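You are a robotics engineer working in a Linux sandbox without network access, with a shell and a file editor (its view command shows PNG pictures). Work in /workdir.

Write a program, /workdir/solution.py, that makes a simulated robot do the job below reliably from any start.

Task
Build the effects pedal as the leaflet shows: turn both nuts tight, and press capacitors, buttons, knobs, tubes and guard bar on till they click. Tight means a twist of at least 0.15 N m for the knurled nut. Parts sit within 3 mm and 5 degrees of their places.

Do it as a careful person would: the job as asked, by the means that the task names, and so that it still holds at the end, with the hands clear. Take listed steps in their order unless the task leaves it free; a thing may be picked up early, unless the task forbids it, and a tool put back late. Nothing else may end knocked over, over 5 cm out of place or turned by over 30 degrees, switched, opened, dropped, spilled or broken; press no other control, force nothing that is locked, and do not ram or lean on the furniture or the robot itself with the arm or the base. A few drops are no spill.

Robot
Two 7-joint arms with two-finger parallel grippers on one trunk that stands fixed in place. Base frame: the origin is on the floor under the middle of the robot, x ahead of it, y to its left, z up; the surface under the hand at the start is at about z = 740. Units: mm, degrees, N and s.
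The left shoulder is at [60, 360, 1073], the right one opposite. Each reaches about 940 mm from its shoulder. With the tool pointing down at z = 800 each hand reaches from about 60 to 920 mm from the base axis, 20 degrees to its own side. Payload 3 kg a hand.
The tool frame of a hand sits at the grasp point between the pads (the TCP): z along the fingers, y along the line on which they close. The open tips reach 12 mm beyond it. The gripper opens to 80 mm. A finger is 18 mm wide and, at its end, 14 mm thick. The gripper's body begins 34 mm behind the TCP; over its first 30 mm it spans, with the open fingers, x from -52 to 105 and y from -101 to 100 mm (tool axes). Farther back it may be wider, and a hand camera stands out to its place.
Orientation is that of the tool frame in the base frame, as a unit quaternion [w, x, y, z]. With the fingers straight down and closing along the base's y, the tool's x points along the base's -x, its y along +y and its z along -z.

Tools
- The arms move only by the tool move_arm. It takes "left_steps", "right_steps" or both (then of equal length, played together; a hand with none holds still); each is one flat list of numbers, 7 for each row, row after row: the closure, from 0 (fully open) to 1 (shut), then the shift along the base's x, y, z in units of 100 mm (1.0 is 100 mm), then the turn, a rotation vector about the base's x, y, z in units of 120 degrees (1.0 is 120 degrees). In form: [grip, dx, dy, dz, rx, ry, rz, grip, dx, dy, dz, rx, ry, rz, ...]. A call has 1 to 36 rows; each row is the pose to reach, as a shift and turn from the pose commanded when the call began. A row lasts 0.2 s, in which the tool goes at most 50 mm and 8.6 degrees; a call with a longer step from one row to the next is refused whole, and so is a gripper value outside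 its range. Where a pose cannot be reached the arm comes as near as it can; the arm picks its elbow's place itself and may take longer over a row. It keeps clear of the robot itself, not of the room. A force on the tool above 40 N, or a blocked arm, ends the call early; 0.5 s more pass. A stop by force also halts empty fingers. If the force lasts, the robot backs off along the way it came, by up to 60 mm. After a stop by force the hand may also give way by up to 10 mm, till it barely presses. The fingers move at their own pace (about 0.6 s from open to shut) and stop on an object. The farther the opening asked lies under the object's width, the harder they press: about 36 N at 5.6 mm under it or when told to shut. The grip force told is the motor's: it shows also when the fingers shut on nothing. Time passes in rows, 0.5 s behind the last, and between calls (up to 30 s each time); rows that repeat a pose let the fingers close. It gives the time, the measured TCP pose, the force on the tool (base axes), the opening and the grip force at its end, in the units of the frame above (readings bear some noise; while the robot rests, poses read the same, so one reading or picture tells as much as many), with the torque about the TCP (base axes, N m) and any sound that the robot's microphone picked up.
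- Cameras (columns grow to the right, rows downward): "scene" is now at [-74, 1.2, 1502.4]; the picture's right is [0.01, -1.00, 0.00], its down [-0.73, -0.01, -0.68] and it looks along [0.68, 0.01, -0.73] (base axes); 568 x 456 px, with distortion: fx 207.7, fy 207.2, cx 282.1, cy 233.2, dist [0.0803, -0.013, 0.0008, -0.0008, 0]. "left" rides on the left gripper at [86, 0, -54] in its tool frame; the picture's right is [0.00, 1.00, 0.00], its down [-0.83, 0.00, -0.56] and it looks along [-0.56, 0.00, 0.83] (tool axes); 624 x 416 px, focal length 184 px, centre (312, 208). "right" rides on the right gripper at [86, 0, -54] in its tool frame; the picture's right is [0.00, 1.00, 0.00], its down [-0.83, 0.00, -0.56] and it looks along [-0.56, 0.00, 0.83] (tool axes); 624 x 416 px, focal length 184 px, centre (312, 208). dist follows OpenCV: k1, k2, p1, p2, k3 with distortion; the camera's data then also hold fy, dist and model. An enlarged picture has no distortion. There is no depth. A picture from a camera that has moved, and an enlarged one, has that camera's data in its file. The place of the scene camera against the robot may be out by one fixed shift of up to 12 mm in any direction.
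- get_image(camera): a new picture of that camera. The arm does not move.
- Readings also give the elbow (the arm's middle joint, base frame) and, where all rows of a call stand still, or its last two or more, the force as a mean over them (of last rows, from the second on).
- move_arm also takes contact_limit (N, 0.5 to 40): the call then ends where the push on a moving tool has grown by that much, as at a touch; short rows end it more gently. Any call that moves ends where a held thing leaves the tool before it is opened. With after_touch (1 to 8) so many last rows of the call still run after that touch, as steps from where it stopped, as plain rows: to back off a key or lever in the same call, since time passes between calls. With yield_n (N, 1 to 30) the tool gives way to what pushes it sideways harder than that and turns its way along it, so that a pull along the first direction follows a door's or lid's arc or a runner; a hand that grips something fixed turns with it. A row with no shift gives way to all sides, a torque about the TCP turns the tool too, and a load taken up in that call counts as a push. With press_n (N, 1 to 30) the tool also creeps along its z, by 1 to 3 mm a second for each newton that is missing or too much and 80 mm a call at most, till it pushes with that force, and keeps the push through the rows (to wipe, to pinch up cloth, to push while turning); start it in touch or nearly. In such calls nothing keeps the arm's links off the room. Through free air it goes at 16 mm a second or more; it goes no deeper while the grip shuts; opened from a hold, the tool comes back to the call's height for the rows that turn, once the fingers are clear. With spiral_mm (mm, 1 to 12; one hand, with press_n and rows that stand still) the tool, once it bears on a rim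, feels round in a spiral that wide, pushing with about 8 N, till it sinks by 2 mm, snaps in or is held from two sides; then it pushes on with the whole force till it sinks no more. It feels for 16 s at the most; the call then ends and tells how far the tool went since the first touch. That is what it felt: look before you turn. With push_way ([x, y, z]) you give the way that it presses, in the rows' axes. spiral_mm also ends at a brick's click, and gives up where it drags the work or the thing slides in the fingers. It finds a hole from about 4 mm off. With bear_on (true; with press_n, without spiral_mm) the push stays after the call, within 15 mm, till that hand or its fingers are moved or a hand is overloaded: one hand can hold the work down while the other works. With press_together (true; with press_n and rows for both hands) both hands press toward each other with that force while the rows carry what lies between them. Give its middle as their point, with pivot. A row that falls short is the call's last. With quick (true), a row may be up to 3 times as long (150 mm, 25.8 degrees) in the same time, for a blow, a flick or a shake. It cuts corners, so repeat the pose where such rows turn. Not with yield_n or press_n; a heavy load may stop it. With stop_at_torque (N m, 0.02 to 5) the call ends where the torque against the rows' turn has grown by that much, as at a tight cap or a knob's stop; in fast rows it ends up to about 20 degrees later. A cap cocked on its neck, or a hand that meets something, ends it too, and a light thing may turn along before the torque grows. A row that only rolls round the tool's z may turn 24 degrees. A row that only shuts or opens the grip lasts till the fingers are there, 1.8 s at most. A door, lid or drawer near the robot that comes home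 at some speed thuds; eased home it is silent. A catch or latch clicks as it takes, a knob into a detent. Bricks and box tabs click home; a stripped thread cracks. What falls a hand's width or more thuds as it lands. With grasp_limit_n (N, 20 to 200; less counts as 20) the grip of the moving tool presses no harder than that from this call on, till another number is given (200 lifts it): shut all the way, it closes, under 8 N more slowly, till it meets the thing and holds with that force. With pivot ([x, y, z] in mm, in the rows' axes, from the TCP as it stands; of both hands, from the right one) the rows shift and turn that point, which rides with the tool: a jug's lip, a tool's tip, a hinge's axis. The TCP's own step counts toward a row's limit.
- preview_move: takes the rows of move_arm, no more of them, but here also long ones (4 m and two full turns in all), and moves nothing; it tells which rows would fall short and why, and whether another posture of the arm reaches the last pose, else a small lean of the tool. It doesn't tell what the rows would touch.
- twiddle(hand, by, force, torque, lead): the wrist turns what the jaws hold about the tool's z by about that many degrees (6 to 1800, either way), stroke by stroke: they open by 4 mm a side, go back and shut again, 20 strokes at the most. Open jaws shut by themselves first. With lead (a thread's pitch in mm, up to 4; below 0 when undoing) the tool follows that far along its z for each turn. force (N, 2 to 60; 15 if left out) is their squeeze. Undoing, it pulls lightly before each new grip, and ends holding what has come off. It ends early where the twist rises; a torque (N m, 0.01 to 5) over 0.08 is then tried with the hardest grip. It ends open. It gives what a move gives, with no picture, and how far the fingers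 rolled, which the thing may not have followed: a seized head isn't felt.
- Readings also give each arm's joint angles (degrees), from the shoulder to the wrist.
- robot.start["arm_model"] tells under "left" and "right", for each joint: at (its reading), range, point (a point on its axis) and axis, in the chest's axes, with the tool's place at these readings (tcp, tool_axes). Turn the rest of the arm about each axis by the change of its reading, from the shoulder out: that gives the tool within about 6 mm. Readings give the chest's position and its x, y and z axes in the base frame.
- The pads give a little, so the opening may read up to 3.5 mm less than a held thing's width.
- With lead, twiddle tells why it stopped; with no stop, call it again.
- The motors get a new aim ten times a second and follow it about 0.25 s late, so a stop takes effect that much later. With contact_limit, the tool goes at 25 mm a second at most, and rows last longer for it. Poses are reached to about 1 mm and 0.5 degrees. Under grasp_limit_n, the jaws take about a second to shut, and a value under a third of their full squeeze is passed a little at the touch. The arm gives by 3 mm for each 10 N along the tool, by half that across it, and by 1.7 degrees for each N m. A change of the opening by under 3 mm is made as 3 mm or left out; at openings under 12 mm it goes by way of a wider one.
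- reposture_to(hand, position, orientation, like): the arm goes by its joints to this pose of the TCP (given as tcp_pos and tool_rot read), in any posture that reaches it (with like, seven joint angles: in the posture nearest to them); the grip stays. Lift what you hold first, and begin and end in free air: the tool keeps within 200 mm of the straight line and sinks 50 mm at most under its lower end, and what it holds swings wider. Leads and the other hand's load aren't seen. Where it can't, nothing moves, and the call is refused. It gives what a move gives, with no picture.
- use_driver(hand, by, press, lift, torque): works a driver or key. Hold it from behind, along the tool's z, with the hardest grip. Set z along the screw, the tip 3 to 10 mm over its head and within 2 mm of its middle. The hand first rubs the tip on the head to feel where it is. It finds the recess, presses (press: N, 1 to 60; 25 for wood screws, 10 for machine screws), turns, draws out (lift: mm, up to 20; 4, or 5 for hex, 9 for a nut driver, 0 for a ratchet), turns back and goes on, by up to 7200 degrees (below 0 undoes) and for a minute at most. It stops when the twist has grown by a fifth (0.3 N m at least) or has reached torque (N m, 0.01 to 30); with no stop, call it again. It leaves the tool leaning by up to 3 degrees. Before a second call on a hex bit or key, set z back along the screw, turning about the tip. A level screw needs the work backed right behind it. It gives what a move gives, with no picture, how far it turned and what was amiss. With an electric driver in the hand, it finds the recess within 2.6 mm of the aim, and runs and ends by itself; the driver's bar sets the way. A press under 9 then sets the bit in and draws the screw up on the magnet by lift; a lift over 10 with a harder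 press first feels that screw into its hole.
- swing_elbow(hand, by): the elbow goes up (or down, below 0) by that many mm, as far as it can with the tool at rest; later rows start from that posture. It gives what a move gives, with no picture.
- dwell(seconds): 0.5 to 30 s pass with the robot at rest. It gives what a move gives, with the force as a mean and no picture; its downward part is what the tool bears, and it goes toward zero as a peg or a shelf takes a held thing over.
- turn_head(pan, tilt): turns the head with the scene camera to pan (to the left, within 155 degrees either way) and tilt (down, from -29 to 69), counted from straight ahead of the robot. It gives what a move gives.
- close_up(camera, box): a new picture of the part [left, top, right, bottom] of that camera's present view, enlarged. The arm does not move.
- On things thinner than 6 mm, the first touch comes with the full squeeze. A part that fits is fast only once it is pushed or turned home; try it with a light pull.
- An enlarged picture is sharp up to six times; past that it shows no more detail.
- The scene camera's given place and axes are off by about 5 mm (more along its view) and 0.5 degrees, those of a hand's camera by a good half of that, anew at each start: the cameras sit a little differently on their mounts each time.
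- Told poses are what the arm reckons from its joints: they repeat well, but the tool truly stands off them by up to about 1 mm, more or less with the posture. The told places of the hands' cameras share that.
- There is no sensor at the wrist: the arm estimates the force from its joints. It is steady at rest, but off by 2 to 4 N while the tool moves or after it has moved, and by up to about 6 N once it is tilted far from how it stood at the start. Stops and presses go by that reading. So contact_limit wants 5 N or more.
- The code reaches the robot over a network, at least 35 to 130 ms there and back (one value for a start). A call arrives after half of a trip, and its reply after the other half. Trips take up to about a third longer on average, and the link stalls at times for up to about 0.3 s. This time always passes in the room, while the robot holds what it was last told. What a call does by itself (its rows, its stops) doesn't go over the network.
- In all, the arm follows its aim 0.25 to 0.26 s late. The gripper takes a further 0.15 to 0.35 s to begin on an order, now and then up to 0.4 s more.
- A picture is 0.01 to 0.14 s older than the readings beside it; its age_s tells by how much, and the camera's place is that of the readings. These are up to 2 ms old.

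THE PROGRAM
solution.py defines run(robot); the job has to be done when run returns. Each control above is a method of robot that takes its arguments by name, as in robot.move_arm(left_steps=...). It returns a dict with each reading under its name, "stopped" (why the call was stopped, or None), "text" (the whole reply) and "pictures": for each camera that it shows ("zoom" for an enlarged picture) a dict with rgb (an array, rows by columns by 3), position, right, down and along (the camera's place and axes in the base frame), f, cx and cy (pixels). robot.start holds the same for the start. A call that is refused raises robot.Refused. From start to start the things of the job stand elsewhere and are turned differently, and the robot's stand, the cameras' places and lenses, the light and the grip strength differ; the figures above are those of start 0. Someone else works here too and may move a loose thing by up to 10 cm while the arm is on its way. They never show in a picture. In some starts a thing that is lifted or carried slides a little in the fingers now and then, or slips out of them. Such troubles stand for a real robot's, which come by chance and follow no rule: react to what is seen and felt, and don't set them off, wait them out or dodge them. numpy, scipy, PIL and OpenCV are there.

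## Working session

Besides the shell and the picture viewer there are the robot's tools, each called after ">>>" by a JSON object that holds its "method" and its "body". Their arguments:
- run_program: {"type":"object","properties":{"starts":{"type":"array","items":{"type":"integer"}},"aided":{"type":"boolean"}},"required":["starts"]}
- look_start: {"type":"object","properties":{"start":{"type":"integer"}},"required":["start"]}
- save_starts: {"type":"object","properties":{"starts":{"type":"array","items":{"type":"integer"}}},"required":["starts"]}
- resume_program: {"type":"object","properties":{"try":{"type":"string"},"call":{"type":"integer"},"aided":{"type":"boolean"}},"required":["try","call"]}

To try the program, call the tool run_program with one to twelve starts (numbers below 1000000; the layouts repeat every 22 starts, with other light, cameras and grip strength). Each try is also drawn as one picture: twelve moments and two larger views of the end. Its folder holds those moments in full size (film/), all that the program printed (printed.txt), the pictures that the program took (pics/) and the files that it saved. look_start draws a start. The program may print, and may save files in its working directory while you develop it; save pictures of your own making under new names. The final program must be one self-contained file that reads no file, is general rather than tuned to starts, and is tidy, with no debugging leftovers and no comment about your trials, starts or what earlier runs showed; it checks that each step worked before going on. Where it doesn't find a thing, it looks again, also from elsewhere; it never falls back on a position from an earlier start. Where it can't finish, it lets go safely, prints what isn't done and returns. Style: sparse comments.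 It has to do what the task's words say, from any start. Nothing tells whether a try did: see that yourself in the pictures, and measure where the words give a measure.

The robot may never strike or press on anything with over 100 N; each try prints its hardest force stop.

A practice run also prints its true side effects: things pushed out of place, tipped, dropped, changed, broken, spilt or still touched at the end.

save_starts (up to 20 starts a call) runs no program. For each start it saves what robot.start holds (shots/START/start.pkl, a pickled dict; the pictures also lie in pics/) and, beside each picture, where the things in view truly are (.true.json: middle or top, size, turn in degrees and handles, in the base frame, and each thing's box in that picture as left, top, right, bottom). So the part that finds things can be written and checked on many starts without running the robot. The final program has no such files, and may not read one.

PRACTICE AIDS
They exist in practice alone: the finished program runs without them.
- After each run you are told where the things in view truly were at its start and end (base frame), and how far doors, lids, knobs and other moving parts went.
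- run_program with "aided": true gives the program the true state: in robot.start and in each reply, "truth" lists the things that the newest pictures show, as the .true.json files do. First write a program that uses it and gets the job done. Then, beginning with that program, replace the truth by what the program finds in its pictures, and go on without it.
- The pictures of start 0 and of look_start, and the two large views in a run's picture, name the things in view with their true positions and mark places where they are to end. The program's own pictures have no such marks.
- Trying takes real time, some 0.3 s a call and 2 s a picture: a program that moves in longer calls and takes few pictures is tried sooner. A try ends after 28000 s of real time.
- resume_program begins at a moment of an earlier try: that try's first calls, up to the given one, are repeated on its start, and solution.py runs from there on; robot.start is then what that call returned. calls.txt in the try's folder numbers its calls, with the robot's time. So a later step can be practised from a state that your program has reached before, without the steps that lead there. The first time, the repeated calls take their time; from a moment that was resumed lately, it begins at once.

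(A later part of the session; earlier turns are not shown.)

```bash
cd /workdir; ls; wc -l src/*.py; cat src/70_job.py
```

```text
build.py
dev
ed.py
lg.py
mont.py
pics
runs
shots
solution.py
src
start0
truth.py
    31 src/05_dev.py
   167 src/10_geometry.py
   257 src/20_edges.py
   220 src/30_arms.py
   186 src/35_parts.py
   324 src/40_sight.py
   281 src/50_plans.py
   118 src/60_moves.py
   238 src/65_watch.py
   376 src/70_job.py
  2198 total


# ---------------------------------------------------------------- handling parts


class Handler(Watcher):
    """Picks parts up, passes them from hand to hand and puts them down."""

    def lower(self, arm, goal, way):
        """Goes gently along a way to the goal; gives how far short of it a touch stopped the hand."""
        arm.move(goal, step=3, contact_limit=7)
        return float((goal.p - arm.pose.p) @ way)

    def take(self, arm, thing, grasp):
        opening = arm.opening
        width = arm.grip(0)
        if not grasp.least < width < grasp.width + 3:
            arm.grip(opening)
            raise Lost(f"the fingers shut at {width:.0f} mm on the {thing.kind.name}")
        arm.load, arm.grasp, arm.in_hand = thing, grasp, arm.pose.inv @ thing.pose
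        arm.in_hand.p[1] = grasp.hold.inv.p[1]

    def let_go(self, arm, gap):
        thing, arm.load = arm.load, None
        thing.pose = arm.pose @ arm.in_hand
        self.bench.things.append(thing)
        arm.grip(arm.grasp.width + (4 if arm.grasp.in_holes else gap))

    def pick(self, thing, reach):
        arm, up = reach.arm, reach.grasp.way_out(reach.tool)
        arm.opening = reach.opening
        self.go(arm, reach.tool.shifted(HOVER * up))
        before = thing.pose
        shown = self.landmark(thing)
        if self.bench.screened(shown.points, arm.pose @ EYE, [thing, shown]) < 0.3:
            self.update(thing, [arm.look(shown.points, 10)], 6)
        if norm(before.gap(thing.pose)[:3]) > 7 or norm(before.gap(thing.pose)[3:]) > 12:
            raise Trouble(f"the {thing.kind.name} has moved")
        tool = thing.pose @ before.inv @ reach.tool
        clear = min(HOVER, thing.bounds[1][2] - (tool @ finger_points(0))[:, 2].min() + 4)
        if reach.grasp.in_holes:
            clear = 10
        arm.move(tool.shifted(HOVER * up), step=10)
        arm.settle(tool.shifted(clear * up))
        short = self.lower(arm, tool, -up)
        log('pick', thing.kind.name, arm.name, 'short', short, arm.pose.gap(tool))  #DEV
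        if short > 3:
            arm.failures.append(reach.tool)
            raise Trouble(f"the fingers met something beside the {thing.kind.name}")
        self.take(arm, thing, reach.grasp)
        self.bench.things.remove(thing)
        arm.origin = arm.pose @ arm.in_hand
        arm.move(arm.pose.shifted(10 * up), step=5)
        arm.move(tool.shifted(HOVER * up), step=12)

    def put_down(self, arm, pose):
        thing = arm.load
        self.go(arm, pose.shifted(HOVER * Z) @ arm.in_hand.inv)
        self.sight_load(arm)
        tool = pose @ arm.in_hand.inv
        arm.settle(tool.shifted(12 * Z))
        self.lower(arm, tool.shifted(-1.5 * Z), -Z)
        self.let_go(arm, 8)
        thing.inspected = False
        arm.move(arm.pose.shifted(HOVER * arm.grasp.way_out(arm.pose)), step=12)

    def carry(self, thing, onward=None, bench=None):
        """Moves a part to a better place, if there is a way to; tells whether there was."""
        reach = fetching(self.bench, self.arms, thing)
        spot = reach and putting(bench or self.bench, reach.arm, reach.grasp, thing, None if upset(thing) else onward)
        log('CARRY', thing.kind.name, reach and (reach.arm.name, round(float(reach.cost), 1), reach.opening, round(angle(reach.tool.axis, -Z))), 'to', spot and spot.pose.p)  #DEV
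        if spot:
            self.pick(thing, reach)
            self.put_down(reach.arm, spot.pose)
            thing.carried = True
        return bool(spot)

    def hand_over(self, giver, grasp):
        """The giver holds the part out aslant, beside the pedal, and the other hand takes it by its top."""
        taker, thing = self.rig.other(giver), giver.load
        y = self.base.pose.p[1]
        centre = vec(590, y - 150 * np.sign(y), self.bench.level + 140)
        wanted = Pose(centre, turn(X, 45 * giver.side) @ downward(90 * giver.side)) @ grasp.hold.inv
        self.go(giver, min((wanted @ Pose(R=turn(Z, a)) @ giver.grasp.hold for a in (0, 180)), key=lambda t: t.axis[2]))
        self.sight_load(giver)
        thing.pose = aligned(thing.kind, giver.pose @ giver.in_hand, wanted)
        out, back = thing.pose.axis, thing.kind.half + 22
        taker.opening = grasp.width + 14
        self.travel(taker, (thing.pose @ grasp.hold).shifted((back + 50) * out))
        try:
            taker.move((thing.pose @ grasp.hold).shifted(back * out), step=15)
            picture = taker.look(thing.points, 8)
            fit = Fit(thing.kind, thing.pose, [picture], (1.5, 1.5, 1.5, 1, 1, 1), (3, 2, 1.2, 0.8, 0.5))
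            log('handover', picture.id, fit.quality, fit.seen, thing.pose.gap(fit.pose), true_of(thing.kind.name, fit.pose.p))  #DEV
            if fit.quality > 0.35:
                thing.pose = aligned(thing.kind, fit.pose, thing.pose)
            tool = thing.pose @ grasp.hold
            taker.settle(tool.shifted((thing.kind.half + 3) * out))
            self.lower(taker, tool, -out)
            taker.settle(tool)
            self.take(taker, thing, grasp)
        except Trouble:
            taker.move(taker.pose.shifted(70 * out), step=15)
            raise
        giver.load = taker.origin = None
        giver.grip(giver.grasp.width + 14)
        giver.move(giver.pose.shifted(-70 * giver.pose.axis), step=20)
        self.park(giver)
        return taker

    def free_hands(self):
        for arm in self.arms:
            if room(self.bench, arm.pose, arm.width) < 10:
                way = arm.grasp.way_out(arm.pose) if arm.grasp else rise(arm.pose)
                arm.move(arm.pose.shifted(HOVER * way), step=10)
        for arm in self.arms:
            if arm.load:
                spot = None if arm.load.kind is BAR and arm.origin else putting(self.bench, arm, arm.grasp, arm.load)
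                if not spot and not arm.origin:
                    raise Trouble(f"there is no place for the {arm.load.kind.name}")
                self.put_down(arm, spot.pose if spot else arm.origin)


# ---------------------------------------------------------------- fitting parts


class Fitter(Handler):
    """Takes a held part into its seat and makes it fast."""

    def planner(self, kind):
        seats = [self.place(seat) for seat in self.seats if seat.kind is kind and not seat.thing]
        return Planner(self.bench, self.arms, kind, seats)

    @property
    def clicked(self):
        return "snap" in self.rig.heard or "click" in self.rig.heard

    def peek(self, arm, tool, target):
        """A pose near the tool's from which the camera looks down past the load onto the target."""
        back = -unit(tool.R[:, 0] * vec(1, 1, 0))
        P, options = target + grid((-30, 0, 30), (-30, 0, 30), [0]), []
        for shift, height in grid((0, 30, 60, 90, 120, 150), (30, 60, 90, 130)):
            pose = tool.shifted(shift * back + height * Z)
            eye = pose @ EYE
            load = pose @ arm.in_hand
            cost = (arm.strain(pose) + angle(eye - target, Z) / 10 + norm(pose.p - tool.p) / 50
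                    + 10 * hidden(load.inv @ P, load.inv @ eye, arm.load.kind.solids, -3).mean()
                    + 10 * np.mean((P - eye) @ back < -0.15 * (eye[2] - target[2])))
            options.append((cost + 20 * ramp(self.leeway(arm, pose), 12, 4), pose))
        return min(options, key=lambda option: option[0])[1]

    def line_up(self, arm):
        """Brings the load just over a seat; gives that seat and the part's pose in it."""
        kind = arm.load.kind
        reach = self.planner(kind).seating(arm, arm.grasp)
        if not reach:
            raise Trouble(f"the {arm.name} hand can't bring the {kind.name} to its place")
        seat = min((s for s in self.seats if s.kind is kind and not s.thing), key=lambda s: norm(self.place(s).p - reach.pose.p))
        attitude = self.place(seat).inv @ reach.pose

        def over():
            return (self.place(seat) @ attitude).shifted((seat.entry + 12) * Z) @ arm.in_hand.inv

        self.go(arm, self.peek(arm, over(), self.place(seat).p))
        pictures = [self.look_at_pedal(arm)]
        if not self.sight_pedal(pictures):
            raise Lost("the pedal is not where it was")
        self.sight_load(arm)
        self.travel(arm, over())
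        self.sight_load(arm)
        if kind is not COVER:
            pictures.append(self.look_at_pedal(arm))
            if not self.sight_pedal(pictures, 0):
                raise Lost("the pedal is not where it was")
        host = self.member(seat.host)
        fit = self.sight_member(host, pictures, (0.5, 0.5, 0.05, 0.02, 0.02, 0.3))
        if fit.quality > 0.5:
            host.pose = fit.pose
        return seat, self.place(seat) @ attitude

    def insert(self, arm, seat, tool):
        """Lowers the load into its seat, feeling round where it rests on a rim; tells whether it went in."""
        def above():
            return arm.pose.p[2] - tool.p[2]

        play = 8.5 if seat.kind is NUT else 2.5
        arm.settle(tool.shifted((seat.entry + 2.5) * Z))
        self.rig.heard = ""
        self.lower(arm, tool.shifted(-3 * Z), -Z)
        log('lower', seat.kind.name, arm.pose.p - tool.p, self.clicked)  #DEV
        if seat.snaps and not self.clicked:
            arm.push(10)
            log('pressed', 10, arm.pose.p - tool.p, self.clicked)  #DEV
        before = np.inf
        while not self.clicked and play < above() < before - 1.5:
            before = above()
            DEV['tag'] = 'rim'; arm.look(self.place(seat).p, 30 if not seat.kind.big else 80)  #DEV
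            arm.push(12, spiral_mm=3)
            log('SPIRAL', arm.pose.p - tool.p, self.clicked)  #DEV
        for force in (20, 30):
            if seat.snaps and not self.clicked and above() > -4:
                arm.push(force)
                log('pressed', force, arm.pose.p - tool.p, self.clicked)  #DEV
        return self.clicked or -4 < above() < play

    def tighten(self, arm, tool):
        """Turns the nut till the twist reaches the torque; tells whether it did."""
        for _ in range(9):
            reply = self.rig.call("twiddle", hand=arm.name, by=720, lead=1, torque=TORQUE)
            log('nut above', (arm.pose.p - tool.p), arm.width)  #DEV
            arm.opening = arm.width
            if "torque asked" in reply["text"]:
                return True
            arm.settle(Pose(tool.p + 3.2 * Z, arm.pose.R))
        return False

    def press_home(self, arm, thing, R):
        """Presses a part that stands in its seat with the shut fingertips."""
        top = thing.pose @ vec(0, 0, thing.kind.points[:, 2].max())
        tool = Pose(top + pad_reach(R, -Z) * Z, R)
        arm.opening = 0
        self.go(arm, tool.shifted(25 * Z))
        arm.settle(tool.shifted(5 * Z))
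        self.lower(arm, tool.shifted(-5 * Z), -Z)
        for force in (20, 30):
            if not self.clicked:
                arm.push(force)
        log('PRESS HOME', arm.pose.p - tool.p, self.clicked)  #DEV
        arm.move(tool.shifted(HOVER * Z), step=12)

    def shown_at(self, thing, arm):
        """The pose in which pictures show a part that has just been let go, or None if it is not about its seat."""
        pictures = [self.look_at_pedal(arm)]
        for aside in (None, 70, -70):
            if aside:
                side = bearing(pictures[0].camera.p - thing.pose.p) + aside
                pictures.append(self.view(self.outline, 190, 4, [side], self.pedal))
            if self.sight_pedal(pictures):
                fit = self.sight_member(thing, pictures, (0.7, 0.7, 4, 2, 2, 2))
                if fit.quality > 0.45:
                    return fit.pose
            if self.clicked:
                break
        return None

    def mount(self, arm):
        thing, kind = arm.load, arm.load.kind
        for _ in range(3):
            seat, pose = self.line_up(arm)
            tool = pose @ arm.in_hand.inv
            if self.insert(arm, seat, tool):
                break
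            log('RETRY')  #DEV
            arm.move(tool.shifted((seat.entry + 12) * Z), step=6)
        else:
            raise Trouble(f"the {kind.name} does not go into its place")
        tight = kind is NUT and self.tighten(arm, tool)
        self.let_go(arm, 8 if kind is NUT else 4.4)
        thing.pose, thing.fixed, seat.thing = pose, True, thing
        arm.move(arm.pose.shifted((HOVER + 20) * arm.grasp.way_out(arm.pose)), step=12)
        DEV['tag'] = 'done'  #DEV
        shown = self.shown_at(thing, arm)
        off = shown and thing.pose.gap(shown)
        if seat.snaps and shown and not self.clicked:
            self.press_home(arm, thing, tool.R)
        there = shown and norm(off[:3]) < 2.5 and norm(off[3:]) < 3
        seat.done = self.clicked if seat.snaps else there and (tight or kind is not NUT)
        log('DONE' if seat.done else 'NOT DONE', kind.name, true_of(kind.name, thing.pose.p), 't', DEV['t'])  #DEV
        if shown and not seat.snaps:
            thing.pose = shown
        if not seat.done and not there and kind is not NUT:
            thing.pose, thing.fixed, seat.thing = shown or thing.pose, False, None
            raise Trouble(f"the {kind.name} does not sit in its place")


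# ---------------------------------------------------------------- the job

TORQUE = 0.3


class Job(Fitter):
    current = None

    def loose(self, kind):
        return [thing for thing in self.bench.of(kind) if not thing.fixed]

    def advance(self, kind):
        """Takes one part of a kind a stage further: to its seat, or to where it can be taken for it."""
        if not self.loose(kind):
            raise Lost(f"no {kind.name} has been found")
        planner = self.planner(kind)
        thing = self.current = min(self.loose(kind), key=lambda t: t.setbacks - t.score - t.inspected / 2)
        if not thing.inspected:
            self.inspect(thing)
        reach = planner.pick(thing, thing.pose)
        log('PLAN', kind.name, thing.pose.p, reach and (reach.arm.name, round(float(reach.cost), 1), reach.opening), 't', DEV['t'])  #DEV
        awkward = not reach or reach.cost > 14 and not thing.carried
        if awkward and self.carry(thing, lambda pose: planner.pick(thing, pose)):
            return
        if not reach:
            return self.make_room(thing)
        arm, lying = reach.arm, planner.lying(thing.pose)
        self.pick(thing, reach)
        if lying:
            arm = self.hand_over(arm, planner.taking(self.rig.other(arm)).grasp)
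        self.mount(arm)

    def make_room(self, thing):
        """Moves the nearest small part away from one that can't be taken."""
        near = [t for t in self.bench.things if t is not thing and not t.fixed and not t.kind.big]
        for other in sorted(near, key=lambda t: t.distance(thing.points).min()):
            if other.distance(thing.points).min() < 50:
                self.inspect(other)
                if self.carry(other):
                    return
        raise Trouble(f"there is no way to take the {thing.kind.name}")

    def clear_around(self):
        """Moves away the small parts that the hands couldn't get at once the pedal has grown."""
        for thing in [t for t in self.bench.things if t.kind.round and not t.fixed and t.kind is not CAPACITOR]:
            if self.base.distance(thing.points).min() < 100:
                grown, hosts = copy(self.bench), {BASE: self.base.pose}
                grown.things = [t for t in self.bench.things if t.fixed or t.kind.round or t.kind is BAR]
                for seat in self.seats[:max(k for k, s in enumerate(self.seats) if s.kind is thing.kind)]:
                    hosts[seat.kind] = hosts[seat.host] @ seat.place
                    grown.things.append(Thing(seat.kind, hosts[seat.kind]))
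                reach = fetching(grown, self.arms, thing)
                if not reach or reach.cost > 12:
                    log('CLEAR', thing.kind.name, thing.pose.p, reach and reach.cost)  #DEV
                    self.current = thing
                    self.inspect(thing)
                    grown.things += [t for t in self.bench.things if t not in grown.things]
                    self.carry(thing, bench=grown)

    def attempt(self, action, kind):
        """Does the action; after a trouble frees the hands, and looks at the bench again if it has changed."""
        lost, self.current = False, None
        for step in (action, self.free_hands, self.free_hands):
            try:
                step()
                break
            except Trouble as trouble:
                log('TROUBLE', trouble)  #DEV
                self.last_trouble, lost = trouble, lost or isinstance(trouble, Lost)
                if self.current:
                    self.current.setbacks, self.current.inspected = self.current.setbacks + 1, False
        else:
            raise self.last_trouble
        if lost:
            self.survey(kind)

    def work(self):
        self.set_up()
        dump_bench(self)  #DEV
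        self.attempt(self.clear_around, BOARD)
        for kind in dict.fromkeys(seat.kind for seat in self.seats):
            seats = [seat for seat in self.seats if seat.kind is kind]
            for _ in range(4 + 4 * len(seats)):
                if not all(seat.thing for seat in seats):
                    self.attempt(lambda: self.advance(kind), kind)
            if not all(seat.thing for seat in seats):
                log('GAVE UP', kind.name)  #DEV
                if kind in (BOARD, COVER): return  #DEV


def run(robot):
    job = Job(robot)
    DEV['job'] = job  #DEV
    try:
        job.work()
    except Trouble as trouble:
        print("Stopped:", trouble)
    for arm in job.arms:
        job.park(arm)
    missing = [seat.kind.name for seat in job.seats if not seat.done]
    print("Not done: " + ", ".join(missing) if missing else "The pedal is built.")
```

```bash
cd /workdir; cat src/65_watch.py; cat src/60_moves.py
```

```text
# ---------------------------------------------------------------- keeping track


class Watcher(Mover):
    """Keeps the picture of the bench up to date."""

    def __init__(self, robot):
        super().__init__(robot)
        self.seats = leaflet_steps()
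        self.base = None

    @property
    def pedal(self):
        return [self.base] + [seat.thing for seat in self.seats if seat.thing]

    @property
    def outline(self):
        return np.concatenate([thing.points for thing in self.pedal])

    def member(self, kind):
        return next(thing for thing in self.pedal if thing.kind is kind)

    def place(self, seat):
        return self.member(seat.host).pose @ seat.place

    def pedal_model(self, shown=None):
        """The whole pedal in the frame of its base; with the edges of just one part, if that is given."""
        members = [(thing, self.base.pose.inv @ thing.pose) for thing in self.pedal]
        return Model([Placed(solid, pose) for thing, pose in members for solid in thing.kind.opaque],
                     lambda eye: [moved(np.concatenate(thing.kind.edges(pose.inv @ eye)), pose)
                                  for thing, pose in members if shown in (None, thing)])

    def move_pedal(self, pose):
        shift = pose @ self.base.pose.inv
        for thing in self.pedal:
            thing.pose = shift @ thing.pose

    def look_at_pedal(self, arm):
        picture = arm.look(self.outline, 4)
        if arm.load:
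            picture.blinds.append((arm.pose @ arm.in_hand, arm.load.kind.solids))
        return picture

    def sight_pedal(self, pictures, radius=6):
        """Takes the pedal's place from pictures; tells whether they show it."""
        model, step, swivel = self.pedal_model(), 2 if radius < 20 else 4, min(radius, 42)
        pose = Pose((*self.base.pose.p[:2], self.bench.level), turn(Z, bearing(self.base.pose.R[:, 0])))
        poses = [pose.nudged(vec(0, 0, 0, 0, 0, yaw)) for yaw in np.arange(-swivel, swivel + 1, 1.5 * step)]
        starts = [pose, sweep(model, poses, pictures, level_shifts(radius, step), step)[0]]
        fit = max((Fit(model, start, pictures, (4, 4, 0.3, 0.1, 0.1, 3), (1.5 * step, 2, 1.2, 0.8, 0.6)) for start in starts),
                  key=lambda f: f.quality)
        log('pedal', [p.id for p in pictures], fit.quality, fit.seen, self.base.pose.gap(fit.pose), 'z', fit.pose.p[2] - self.bench.level)  #DEV
        if fit.quality > 0.4:
            self.move_pedal(fit.pose)
        return fit.quality > 0.4

    def relocate_pedal(self):
        for sides, radius in ((None, 18), (None, 130), ([90, 270], 130)):
            if self.sight_pedal([self.view(self.outline, 200 + radius, radius, sides, self.pedal)], radius):
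                return
        raise Trouble("the pedal is nowhere to be seen")

    def sight_member(self, thing, pictures, spread):
        """Where one part of the pedal shows, given the place of the rest."""
        model, relative = self.pedal_model(thing), self.base.pose.inv @ thing.pose
        own = Model([Placed(solid, relative.inv) for solid in model.opaque],
                    lambda eye: [moved(e, relative.inv) for e in model.edges(relative @ eye)])
        fit = Fit(own, thing.pose, pictures, spread, (2.5, 1.5, 0.9, 0.6) if spread[2] > 1 else (1.2, 0.8, 0.6))
        log('member', thing.kind.name, fit.quality, fit.seen, thing.pose.gap(fit.pose))  #DEV
        return fit

    def sight_load(self, arm):
        """Takes the load's place between the pads from a picture."""
        kind, tool = arm.load.kind, arm.pose
        expected = tool @ arm.in_hand
        picture = arm.look(expected @ kind.points, 8)
        spread = (3, 3, 3, 4, 4, 4) if kind.big else (1, 0.4, 1, 0.3, 0.5, 0.3)
        fit = Fit(kind, arm.in_hand, [picture], spread, (2, 1.2, 0.8, 0.5), held=True)
        log('load', picture.id, kind.name, fit.quality, fit.seen, arm.in_hand.gap(aligned(kind, fit.pose, arm.in_hand)), true_of(kind.name, (tool @ fit.pose).p))  #DEV
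        if fit.quality < 0.6:
            tilts = [Pose(tool.p, turn(tool.R[:, 1], a)) @ Pose(-tool.p) @ expected for a in (0, -6, 6, -12, 12, -20, 20, -30, 30)]
            steps = np.arange(-9.6, 9.7, 1.6)
            spread = (3, 3, 3, 4, 4, 4) if kind.big else (1, 0.4, 1, 0.5, 2, 0.5)
            for start in sweep(kind, tilts, [picture], grid(steps, [0], steps) @ tool.R.T, 1.6)[:3]:
                other = Fit(kind, tool.inv @ start, [picture], spread, (2, 1.2, 0.8, 0.5), held=True)
                if other.quality > max(fit.quality + 0.25, 0.65):
                    fit = other
                    log('SLID', fit.quality, fit.seen, arm.in_hand.gap(aligned(kind, fit.pose, arm.in_hand)))  #DEV
        if fit.quality > 0.45:
            arm.in_hand = aligned(kind, fit.pose, arm.in_hand)

    def set_camera(self, arm):
        """Learns how the camera sits on the hand from where it shows the open pads."""
        picture = arm.look(arm.pose @ grid((-9, 9), (-55, 55), (-7, 12)), 4)
        picture.blinds, model, steps = (), pad_model(arm.width), np.arange(-8, 8.1, 1.25)
        start = sweep(model, [picture.tool], [picture], grid(steps, steps, steps), 1.25)[0]
        fit = Fit(model, start, [picture], (4, 4, 4, 0.2, 0.2, 0.2), (1.5, 1, 0.6, 0.5))
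        log('pads', arm.name, fit.quality, picture.tool.gap(fit.pose))  #DEV
        if fit.quality > 0.75:
            arm.mount.pose = fit.pose.inv @ picture.camera
        return fit.quality > 0.75

    def level_camera(self, arm):
        """Turns the camera about the pads till the base lies level; gives the base's pose."""
        tools = [Pose(self.base.pose.p + vec(-back, arm.side * aside, 200) - R @ EYE, R)
                 for back, aside, lean, yaw in grid((55, 90, 130), (0, 50), (0, -15), (0, -25, -50))
                 for R in [turn(Z, yaw * arm.side) @ turn(Y, lean) @ DOWN]]
        tools.sort(key=lambda tool: arm.strain(tool) + angle(tool @ EYE - self.base.pose.p, Z) / 10)
        for tool in tools[:9:4]:
            self.go(arm, tool)
            if self.set_camera(arm):
                break
        picture = arm.look(self.base.points, 18)
        start = locate(BASE, self.base.pose.p, [picture], self.bench, 20).pose
        fit = Fit(BASE, start, [picture], (5, 5, 5, 1.5, 1.5, 2), (4, 3, 2, 1.2, 0.8, 0.6))
        if fit.quality < 0.4:
            raise Lost("the base is not where it seemed to be")
        tool = picture.tool.p
        level = Pose(tool, swing(fit.pose.axis, Z)) @ Pose(-tool)
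        arm.mount.pose = picture.tool.inv @ level @ picture.camera
        log('level', arm.name, fit.quality, (level @ fit.pose).p, rotvec(level.R))  #DEV
        return level @ fit.pose

    def find_base(self):
        for x, y in ((480, 200), (620, 180), (380, 260), (560, 330)):
            found = []
            for arm in self.arms:
                self.travel(arm, Pose((x, arm.side * y, self.bench.level + 330), downward(0)))
            for arm in self.arms:
                picture = arm.look(grid((x - 110, x + 360), (-220, 220), [self.bench.level]))
                if not arm.mount.cast.any():
                    arm.mount.cast = mat_tint(picture, self.bench.cells[::6, ::6].reshape(-1, 3))
                found += View([picture], self.bench).sightings(BASE, 4)
            log('find', [(round(t.score, 2), t.pose.p.round()) for t in found])  #DEV
            best = max(found, key=lambda thing: thing.score, default=None)
            if best and best.score > 0.4:
                return best
        raise Trouble("the pedal's base is nowhere to be seen")

    def set_up(self):
        self.base = self.find_base()
        self.bench.things = [self.base]
        poses = [self.level_camera(arm) for arm in self.arms]
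        self.base.pose = poses[0].toward(poses[1], 0.5)
        self.bench = Bench(self.base.pose.p.copy())
        self.bench.things = [self.base]
        self.survey()

    def stations(self):
        """Places to look from, each with the part of the bench that it is for."""
        x, y, _ = self.bench.middle
        for ahead, aside, height, yaw in ((-65, 170, 310, 0), (90, 230, 260, 0), (-150, 60, 290, -20), (20, 330, 280, -50)):
            yield [(arm, Pose((np.clip(x + ahead, 330, 780), y + arm.side * aside, self.bench.level + height),
                              downward(yaw * arm.side))) for arm in self.arms]

    def survey(self, needed=None):
        """Finds the loose parts afresh, from more places if one is short (or one of the needed kind)."""
        bench, first = self.bench, not needed
        wanted = {STAND: 1} | Counter(seat.kind for seat in self.seats if seat.kind is not BAR)
        if not first:
            self.relocate_pedal()
        found = [thing for thing in bench.things if thing.fixed or self.landmark(thing) is not thing]
        for k, places in enumerate(self.stations()):
            tiles, wide = [], []
            for arm, tool in places:
                if np.isinf(arm.strain(tool)):
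                    continue
                arm.opening = 80
                self.go(arm, tool)
                if first and not k:
                    wide.append(arm.look(tool @ grid([0], (-900, 900), [0])))
                    arm.mount.cast = mat_tint(wide[-1], bench.middle + grid(range(-130, 131, 10), range(-250, 251, 10), [0]))
                tiles.append([arm.look(bench.middle + grid(xs, arm.side * vec(*ys), [0]))
                              for xs in ((-240, -5), (-35, 215)) for ys in ((-60, 180), (150, 400))])
            bench.things = found
            if wide:
                found.append(find_leaflet(bench, wide))
                find_mat(bench, [View(pictures, bench, 0) for pictures in tiles])
            views = [View(pictures, bench) for pictures in tiles]
            take_stock(bench, views, wanted)
            if wide:
                found += find_holders(bench, views)
            log('stock', *[f'{t.kind.name[:5]} {t.score:.2f} {t.pose.p.round()}' for t in found if not t.fixed])  #DEV
            if all(len(bench.of(kind)) >= wanted.get(kind, 1) for kind in ([needed] if needed else wanted)):
                return

    def landmark(self, thing):
        """What shows best where a thing is: for the bar its stand, as long as it is in there."""
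        return self.bench.of(STAND)[0] if thing.kind is BAR and thing.pose.axis[2] > 0.9 else thing

    def blinded(self, picture, own):
        """The picture, less what other things hide."""
        picture.blinds = [*picture.blinds, *((t.pose, t.kind.opaque) for t in self.bench.things
                                             if t.kind.big and t not in own and t.kind.edges)]
        return picture

    def update(self, thing, pictures, radius=8):
        """Takes a thing's place from close pictures."""
        shown = self.landmark(thing)
        seen = refine(shown, [self.blinded(p, [thing, shown]) for p in pictures], self.bench, radius)
        log('see', thing.kind.name, [p.id for p in pictures], seen.score, seen.pose.p, shown.pose.gap(aligned(seen.kind, seen.pose, shown.pose)), 'tilt', angle(seen.pose.axis, Z), true_of(thing.kind.name, seen.pose.p))  #DEV
        if seen.score < 0.4:
            if not thing.inspected:
                self.bench.mistakes.append((thing.kind, thing.pose.p))
            raise Lost(f"the {thing.kind.name} is not where it was seen")
        shown.pose = aligned(shown.kind, seen.pose, shown.pose)
        if shown is not thing:
            thing.pose = shown.pose.shifted(3 * Z)

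    def inspect(self, thing):
        """Makes sure of a thing from close by: where it lies, which end is its top, and what lies next to it."""
        kind, bench = thing.kind, self.bench
        own = [thing, self.landmark(thing)]
        ends = [bearing(s * thing.pose.axis) + a for s in SIDES for a in (-25, 25)]
        plain = kind.round and kind not in (TUBE, NUT)
        sides = ends if plain and abs(thing.pose.axis[2]) < 0.6 else None
        distance = 130 + 0.9 * kind.size
        pictures = [self.view(thing.points, distance, 14 if kind.big else 32, sides, own)]
        self.update(thing, pictures, 10)
        marks = top_marks(thing, pictures[0]) if plain else 1
        if abs(marks) < 0.5 or not kind.big and norm(thing.pose.gap(at_rest(kind, thing.pose, bench))[3:]) > 3:
            first = bearing(pictures[0].camera.p - thing.pose.p)
            ends = [bearing(s * thing.pose.axis) + a for s in SIDES for a in (-30, 0, 30)]
            sides = [side for side in ends if abs(wrap(side - first)) > 40] if abs(marks) < 0.5 else [first - 80, first + 80]
            pictures.append(self.view(thing.points, distance, 25, sides, own))
            self.update(thing, pictures)
            marks = sum(top_marks(thing, picture) for picture in pictures) if plain else 1
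        log('marks', marks)  #DEV
        if marks < 0 or kind in (NUT, TRANSFORMER) and thing.pose.axis[2] < 0:
            thing.pose = flipped(thing.pose)
        for other in bench.things:
            if other not in own and not other.fixed and other.kind.cue and other.distance(thing.points).min() < 45:
                fit = Fit(other.kind, other.pose, pictures[:1], (2, 2, 0.5, 2, 2, 3), (2.5, 1.5, 1))
                if fit.quality > 0.55 and fit.seen > 0.4:
                    other.pose = fit.pose
        thing.inspected = True


# ---------------------------------------------------------------- getting about

TABLE = 740


class Mover:
    """Takes the hands through free air."""

    def __init__(self, robot):
        self.rig = Rig(robot)
        self.arms = self.rig.arms
        self.bench = Bench(vec(600, 0, TABLE + TRAY))

    def leeway(self, arm, tool):
        """By how much the hand and its load would be clear of the bench and the other hand."""
        bench, other = self.bench, self.rig.other(arm)
        opening = arm.width if arm.load else arm.opening
        P = tool @ np.vstack([BODY, finger_points(round(opening))])
        least = room(bench, tool, opening, [arm.load])
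        if arm.load:
            load = tool @ arm.in_hand @ arm.load.kind.points
            least = min(least, bench.over_floor(load).min(), bench.clearance(load, [arm.load]).min())
            P = np.vstack([P, load])
        if norm(other.pose.p - tool.p) < 420:
            P = other.pose.inv @ P
            least = min(least, *(solid.distance(P).min() - 10 for solid in hand_solids(other.width) + wrist_solids()))
        return least

    def routes(self, arm, goal):
        start, level = arm.pose, self.bench.level
        yield [goal]
        for back in (0, 70, 150):
            for height in (0, 120, 170, 240):
                top = max(start.p[2], goal.p[2], level + height)
                a, b = (Pose((*pose.p[:2], top), pose.R) for pose in (start, goal))
                yield [a, b, goal] if not back else [a, a.shifted(-back * X), b.shifted(-back * X), b, goal]
                if back:
                    yield [a, arm.between(a, b, [0.5])[0].shifted(back * (X if a.p[0] + b.p[0] < 800 else -X)), b, goal]

    def route(self, arm, goal):
        enough = min(14, self.leeway(arm, arm.pose) - 0.5, self.leeway(arm, goal) - 0.5)
        best = -np.inf, None
        for stops in self.routes(arm, goal):
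            least, path = np.inf, arm.path(stops, 14)
            for pose in path:
                ends = min(norm(pose.p - arm.pose.p), norm(pose.p - goal.p))
                least = min(least, self.leeway(arm, pose) - max(enough, min(ends / 5, 14)),
                            (arm.slack(pose) + 5) / 5, (520 - arm.slack(pose)) / 5)
                if least <= best[0]:
                    break
            best = max(best, (least, stops), key=lambda option: option[0])
            if least >= 0:
                break
        if best[0] < 0: log('tight route', best[0], enough)  #DEV
        return best[1]

    def reached(self, arm, goal):
        if arm.move(*self.route(arm, goal), step=32 if arm.load else 45):
            return True
        if "force" in (self.rig.state["stopped"] or ""):
            raise Lost(f"the {arm.name} hand met something on its way")
        return norm(arm.pose.p - goal.p) < 30 and arm.move(goal, step=20)

    def travel(self, arm, goal):
        if self.reached(arm, goal):
            return
        if arm.twisted:
            self.park(arm)
            if self.reached(arm, goal):
                return
        arm.failures.append(goal)
        raise Trouble(f"the {arm.name} arm did not get to its place")

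    def park(self, arm):
        if not arm.parked:
            goal = Pose((550, arm.side * 560, self.bench.level + 220), downward(0))
            arm.move(*self.route(arm, goal))
            if arm.twisted and norm(arm.pose.p - goal.p) < 150:
                arm.untwist()
                arm.move(goal)
            arm.parked = norm(arm.pose.p - goal.p) < 50

    def go(self, arm, goal):
        self.park(self.rig.other(arm))
        self.travel(arm, goal)

    def vantage(self, points, distance, sides=None, own=(), arms=None):
        """An arm and a pose from which its camera sees the points well; from one of some sides, if they are given."""
        centre, options = points.mean(0), []
        for arm in arms or self.arms:
            for side in range(0, 360, 20):
                off = min((abs(wrap(side - wanted)) for wanted in sides), default=0) if sides else 0
                for slope, scale in grid((42, 55, 70), (1, 1.25, 1.6)):
                    eye = centre + scale * distance * turn(heading(side - 90), slope) @ heading(side)
                    for lean in (0, 15):
                        R = turn(heading(side + 90), lean) @ downward(side + 180)
                        tool = Pose(eye - R @ EYE, R)
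                        cost = (arm.strain(tool) + off / 12 + 4 * (scale - 1) + abs(slope - (45 if sides else 58)) / 14
                                + 1.5 * arm.parked + norm(tool.p - arm.pose.p) / 400 + lean / 15)
                        options.append((cost, arm, tool, eye))
        best = np.inf, None, None
        for cost, arm, tool, eye in sorted(options, key=lambda option: option[0]):
            if cost >= best[0]:
                break
            if not arm.load and room(self.bench, tool, 80) > 12:
                cost += 12 * self.bench.screened(points, eye, own) + 2 * arm.dread(tool)
                best = min(best, (cost, arm, tool), key=lambda option: option[0])
        if not best[1]:
            raise Trouble("no place to look from")
        return best[1:]

    def view(self, points, distance, margin, sides=None, own=(), arms=None):
        arm, tool = self.vantage(points, distance, sides, own, arms)
        arm.opening = 80
        self.go(arm, tool)
        return arm.look(points, margin)
```

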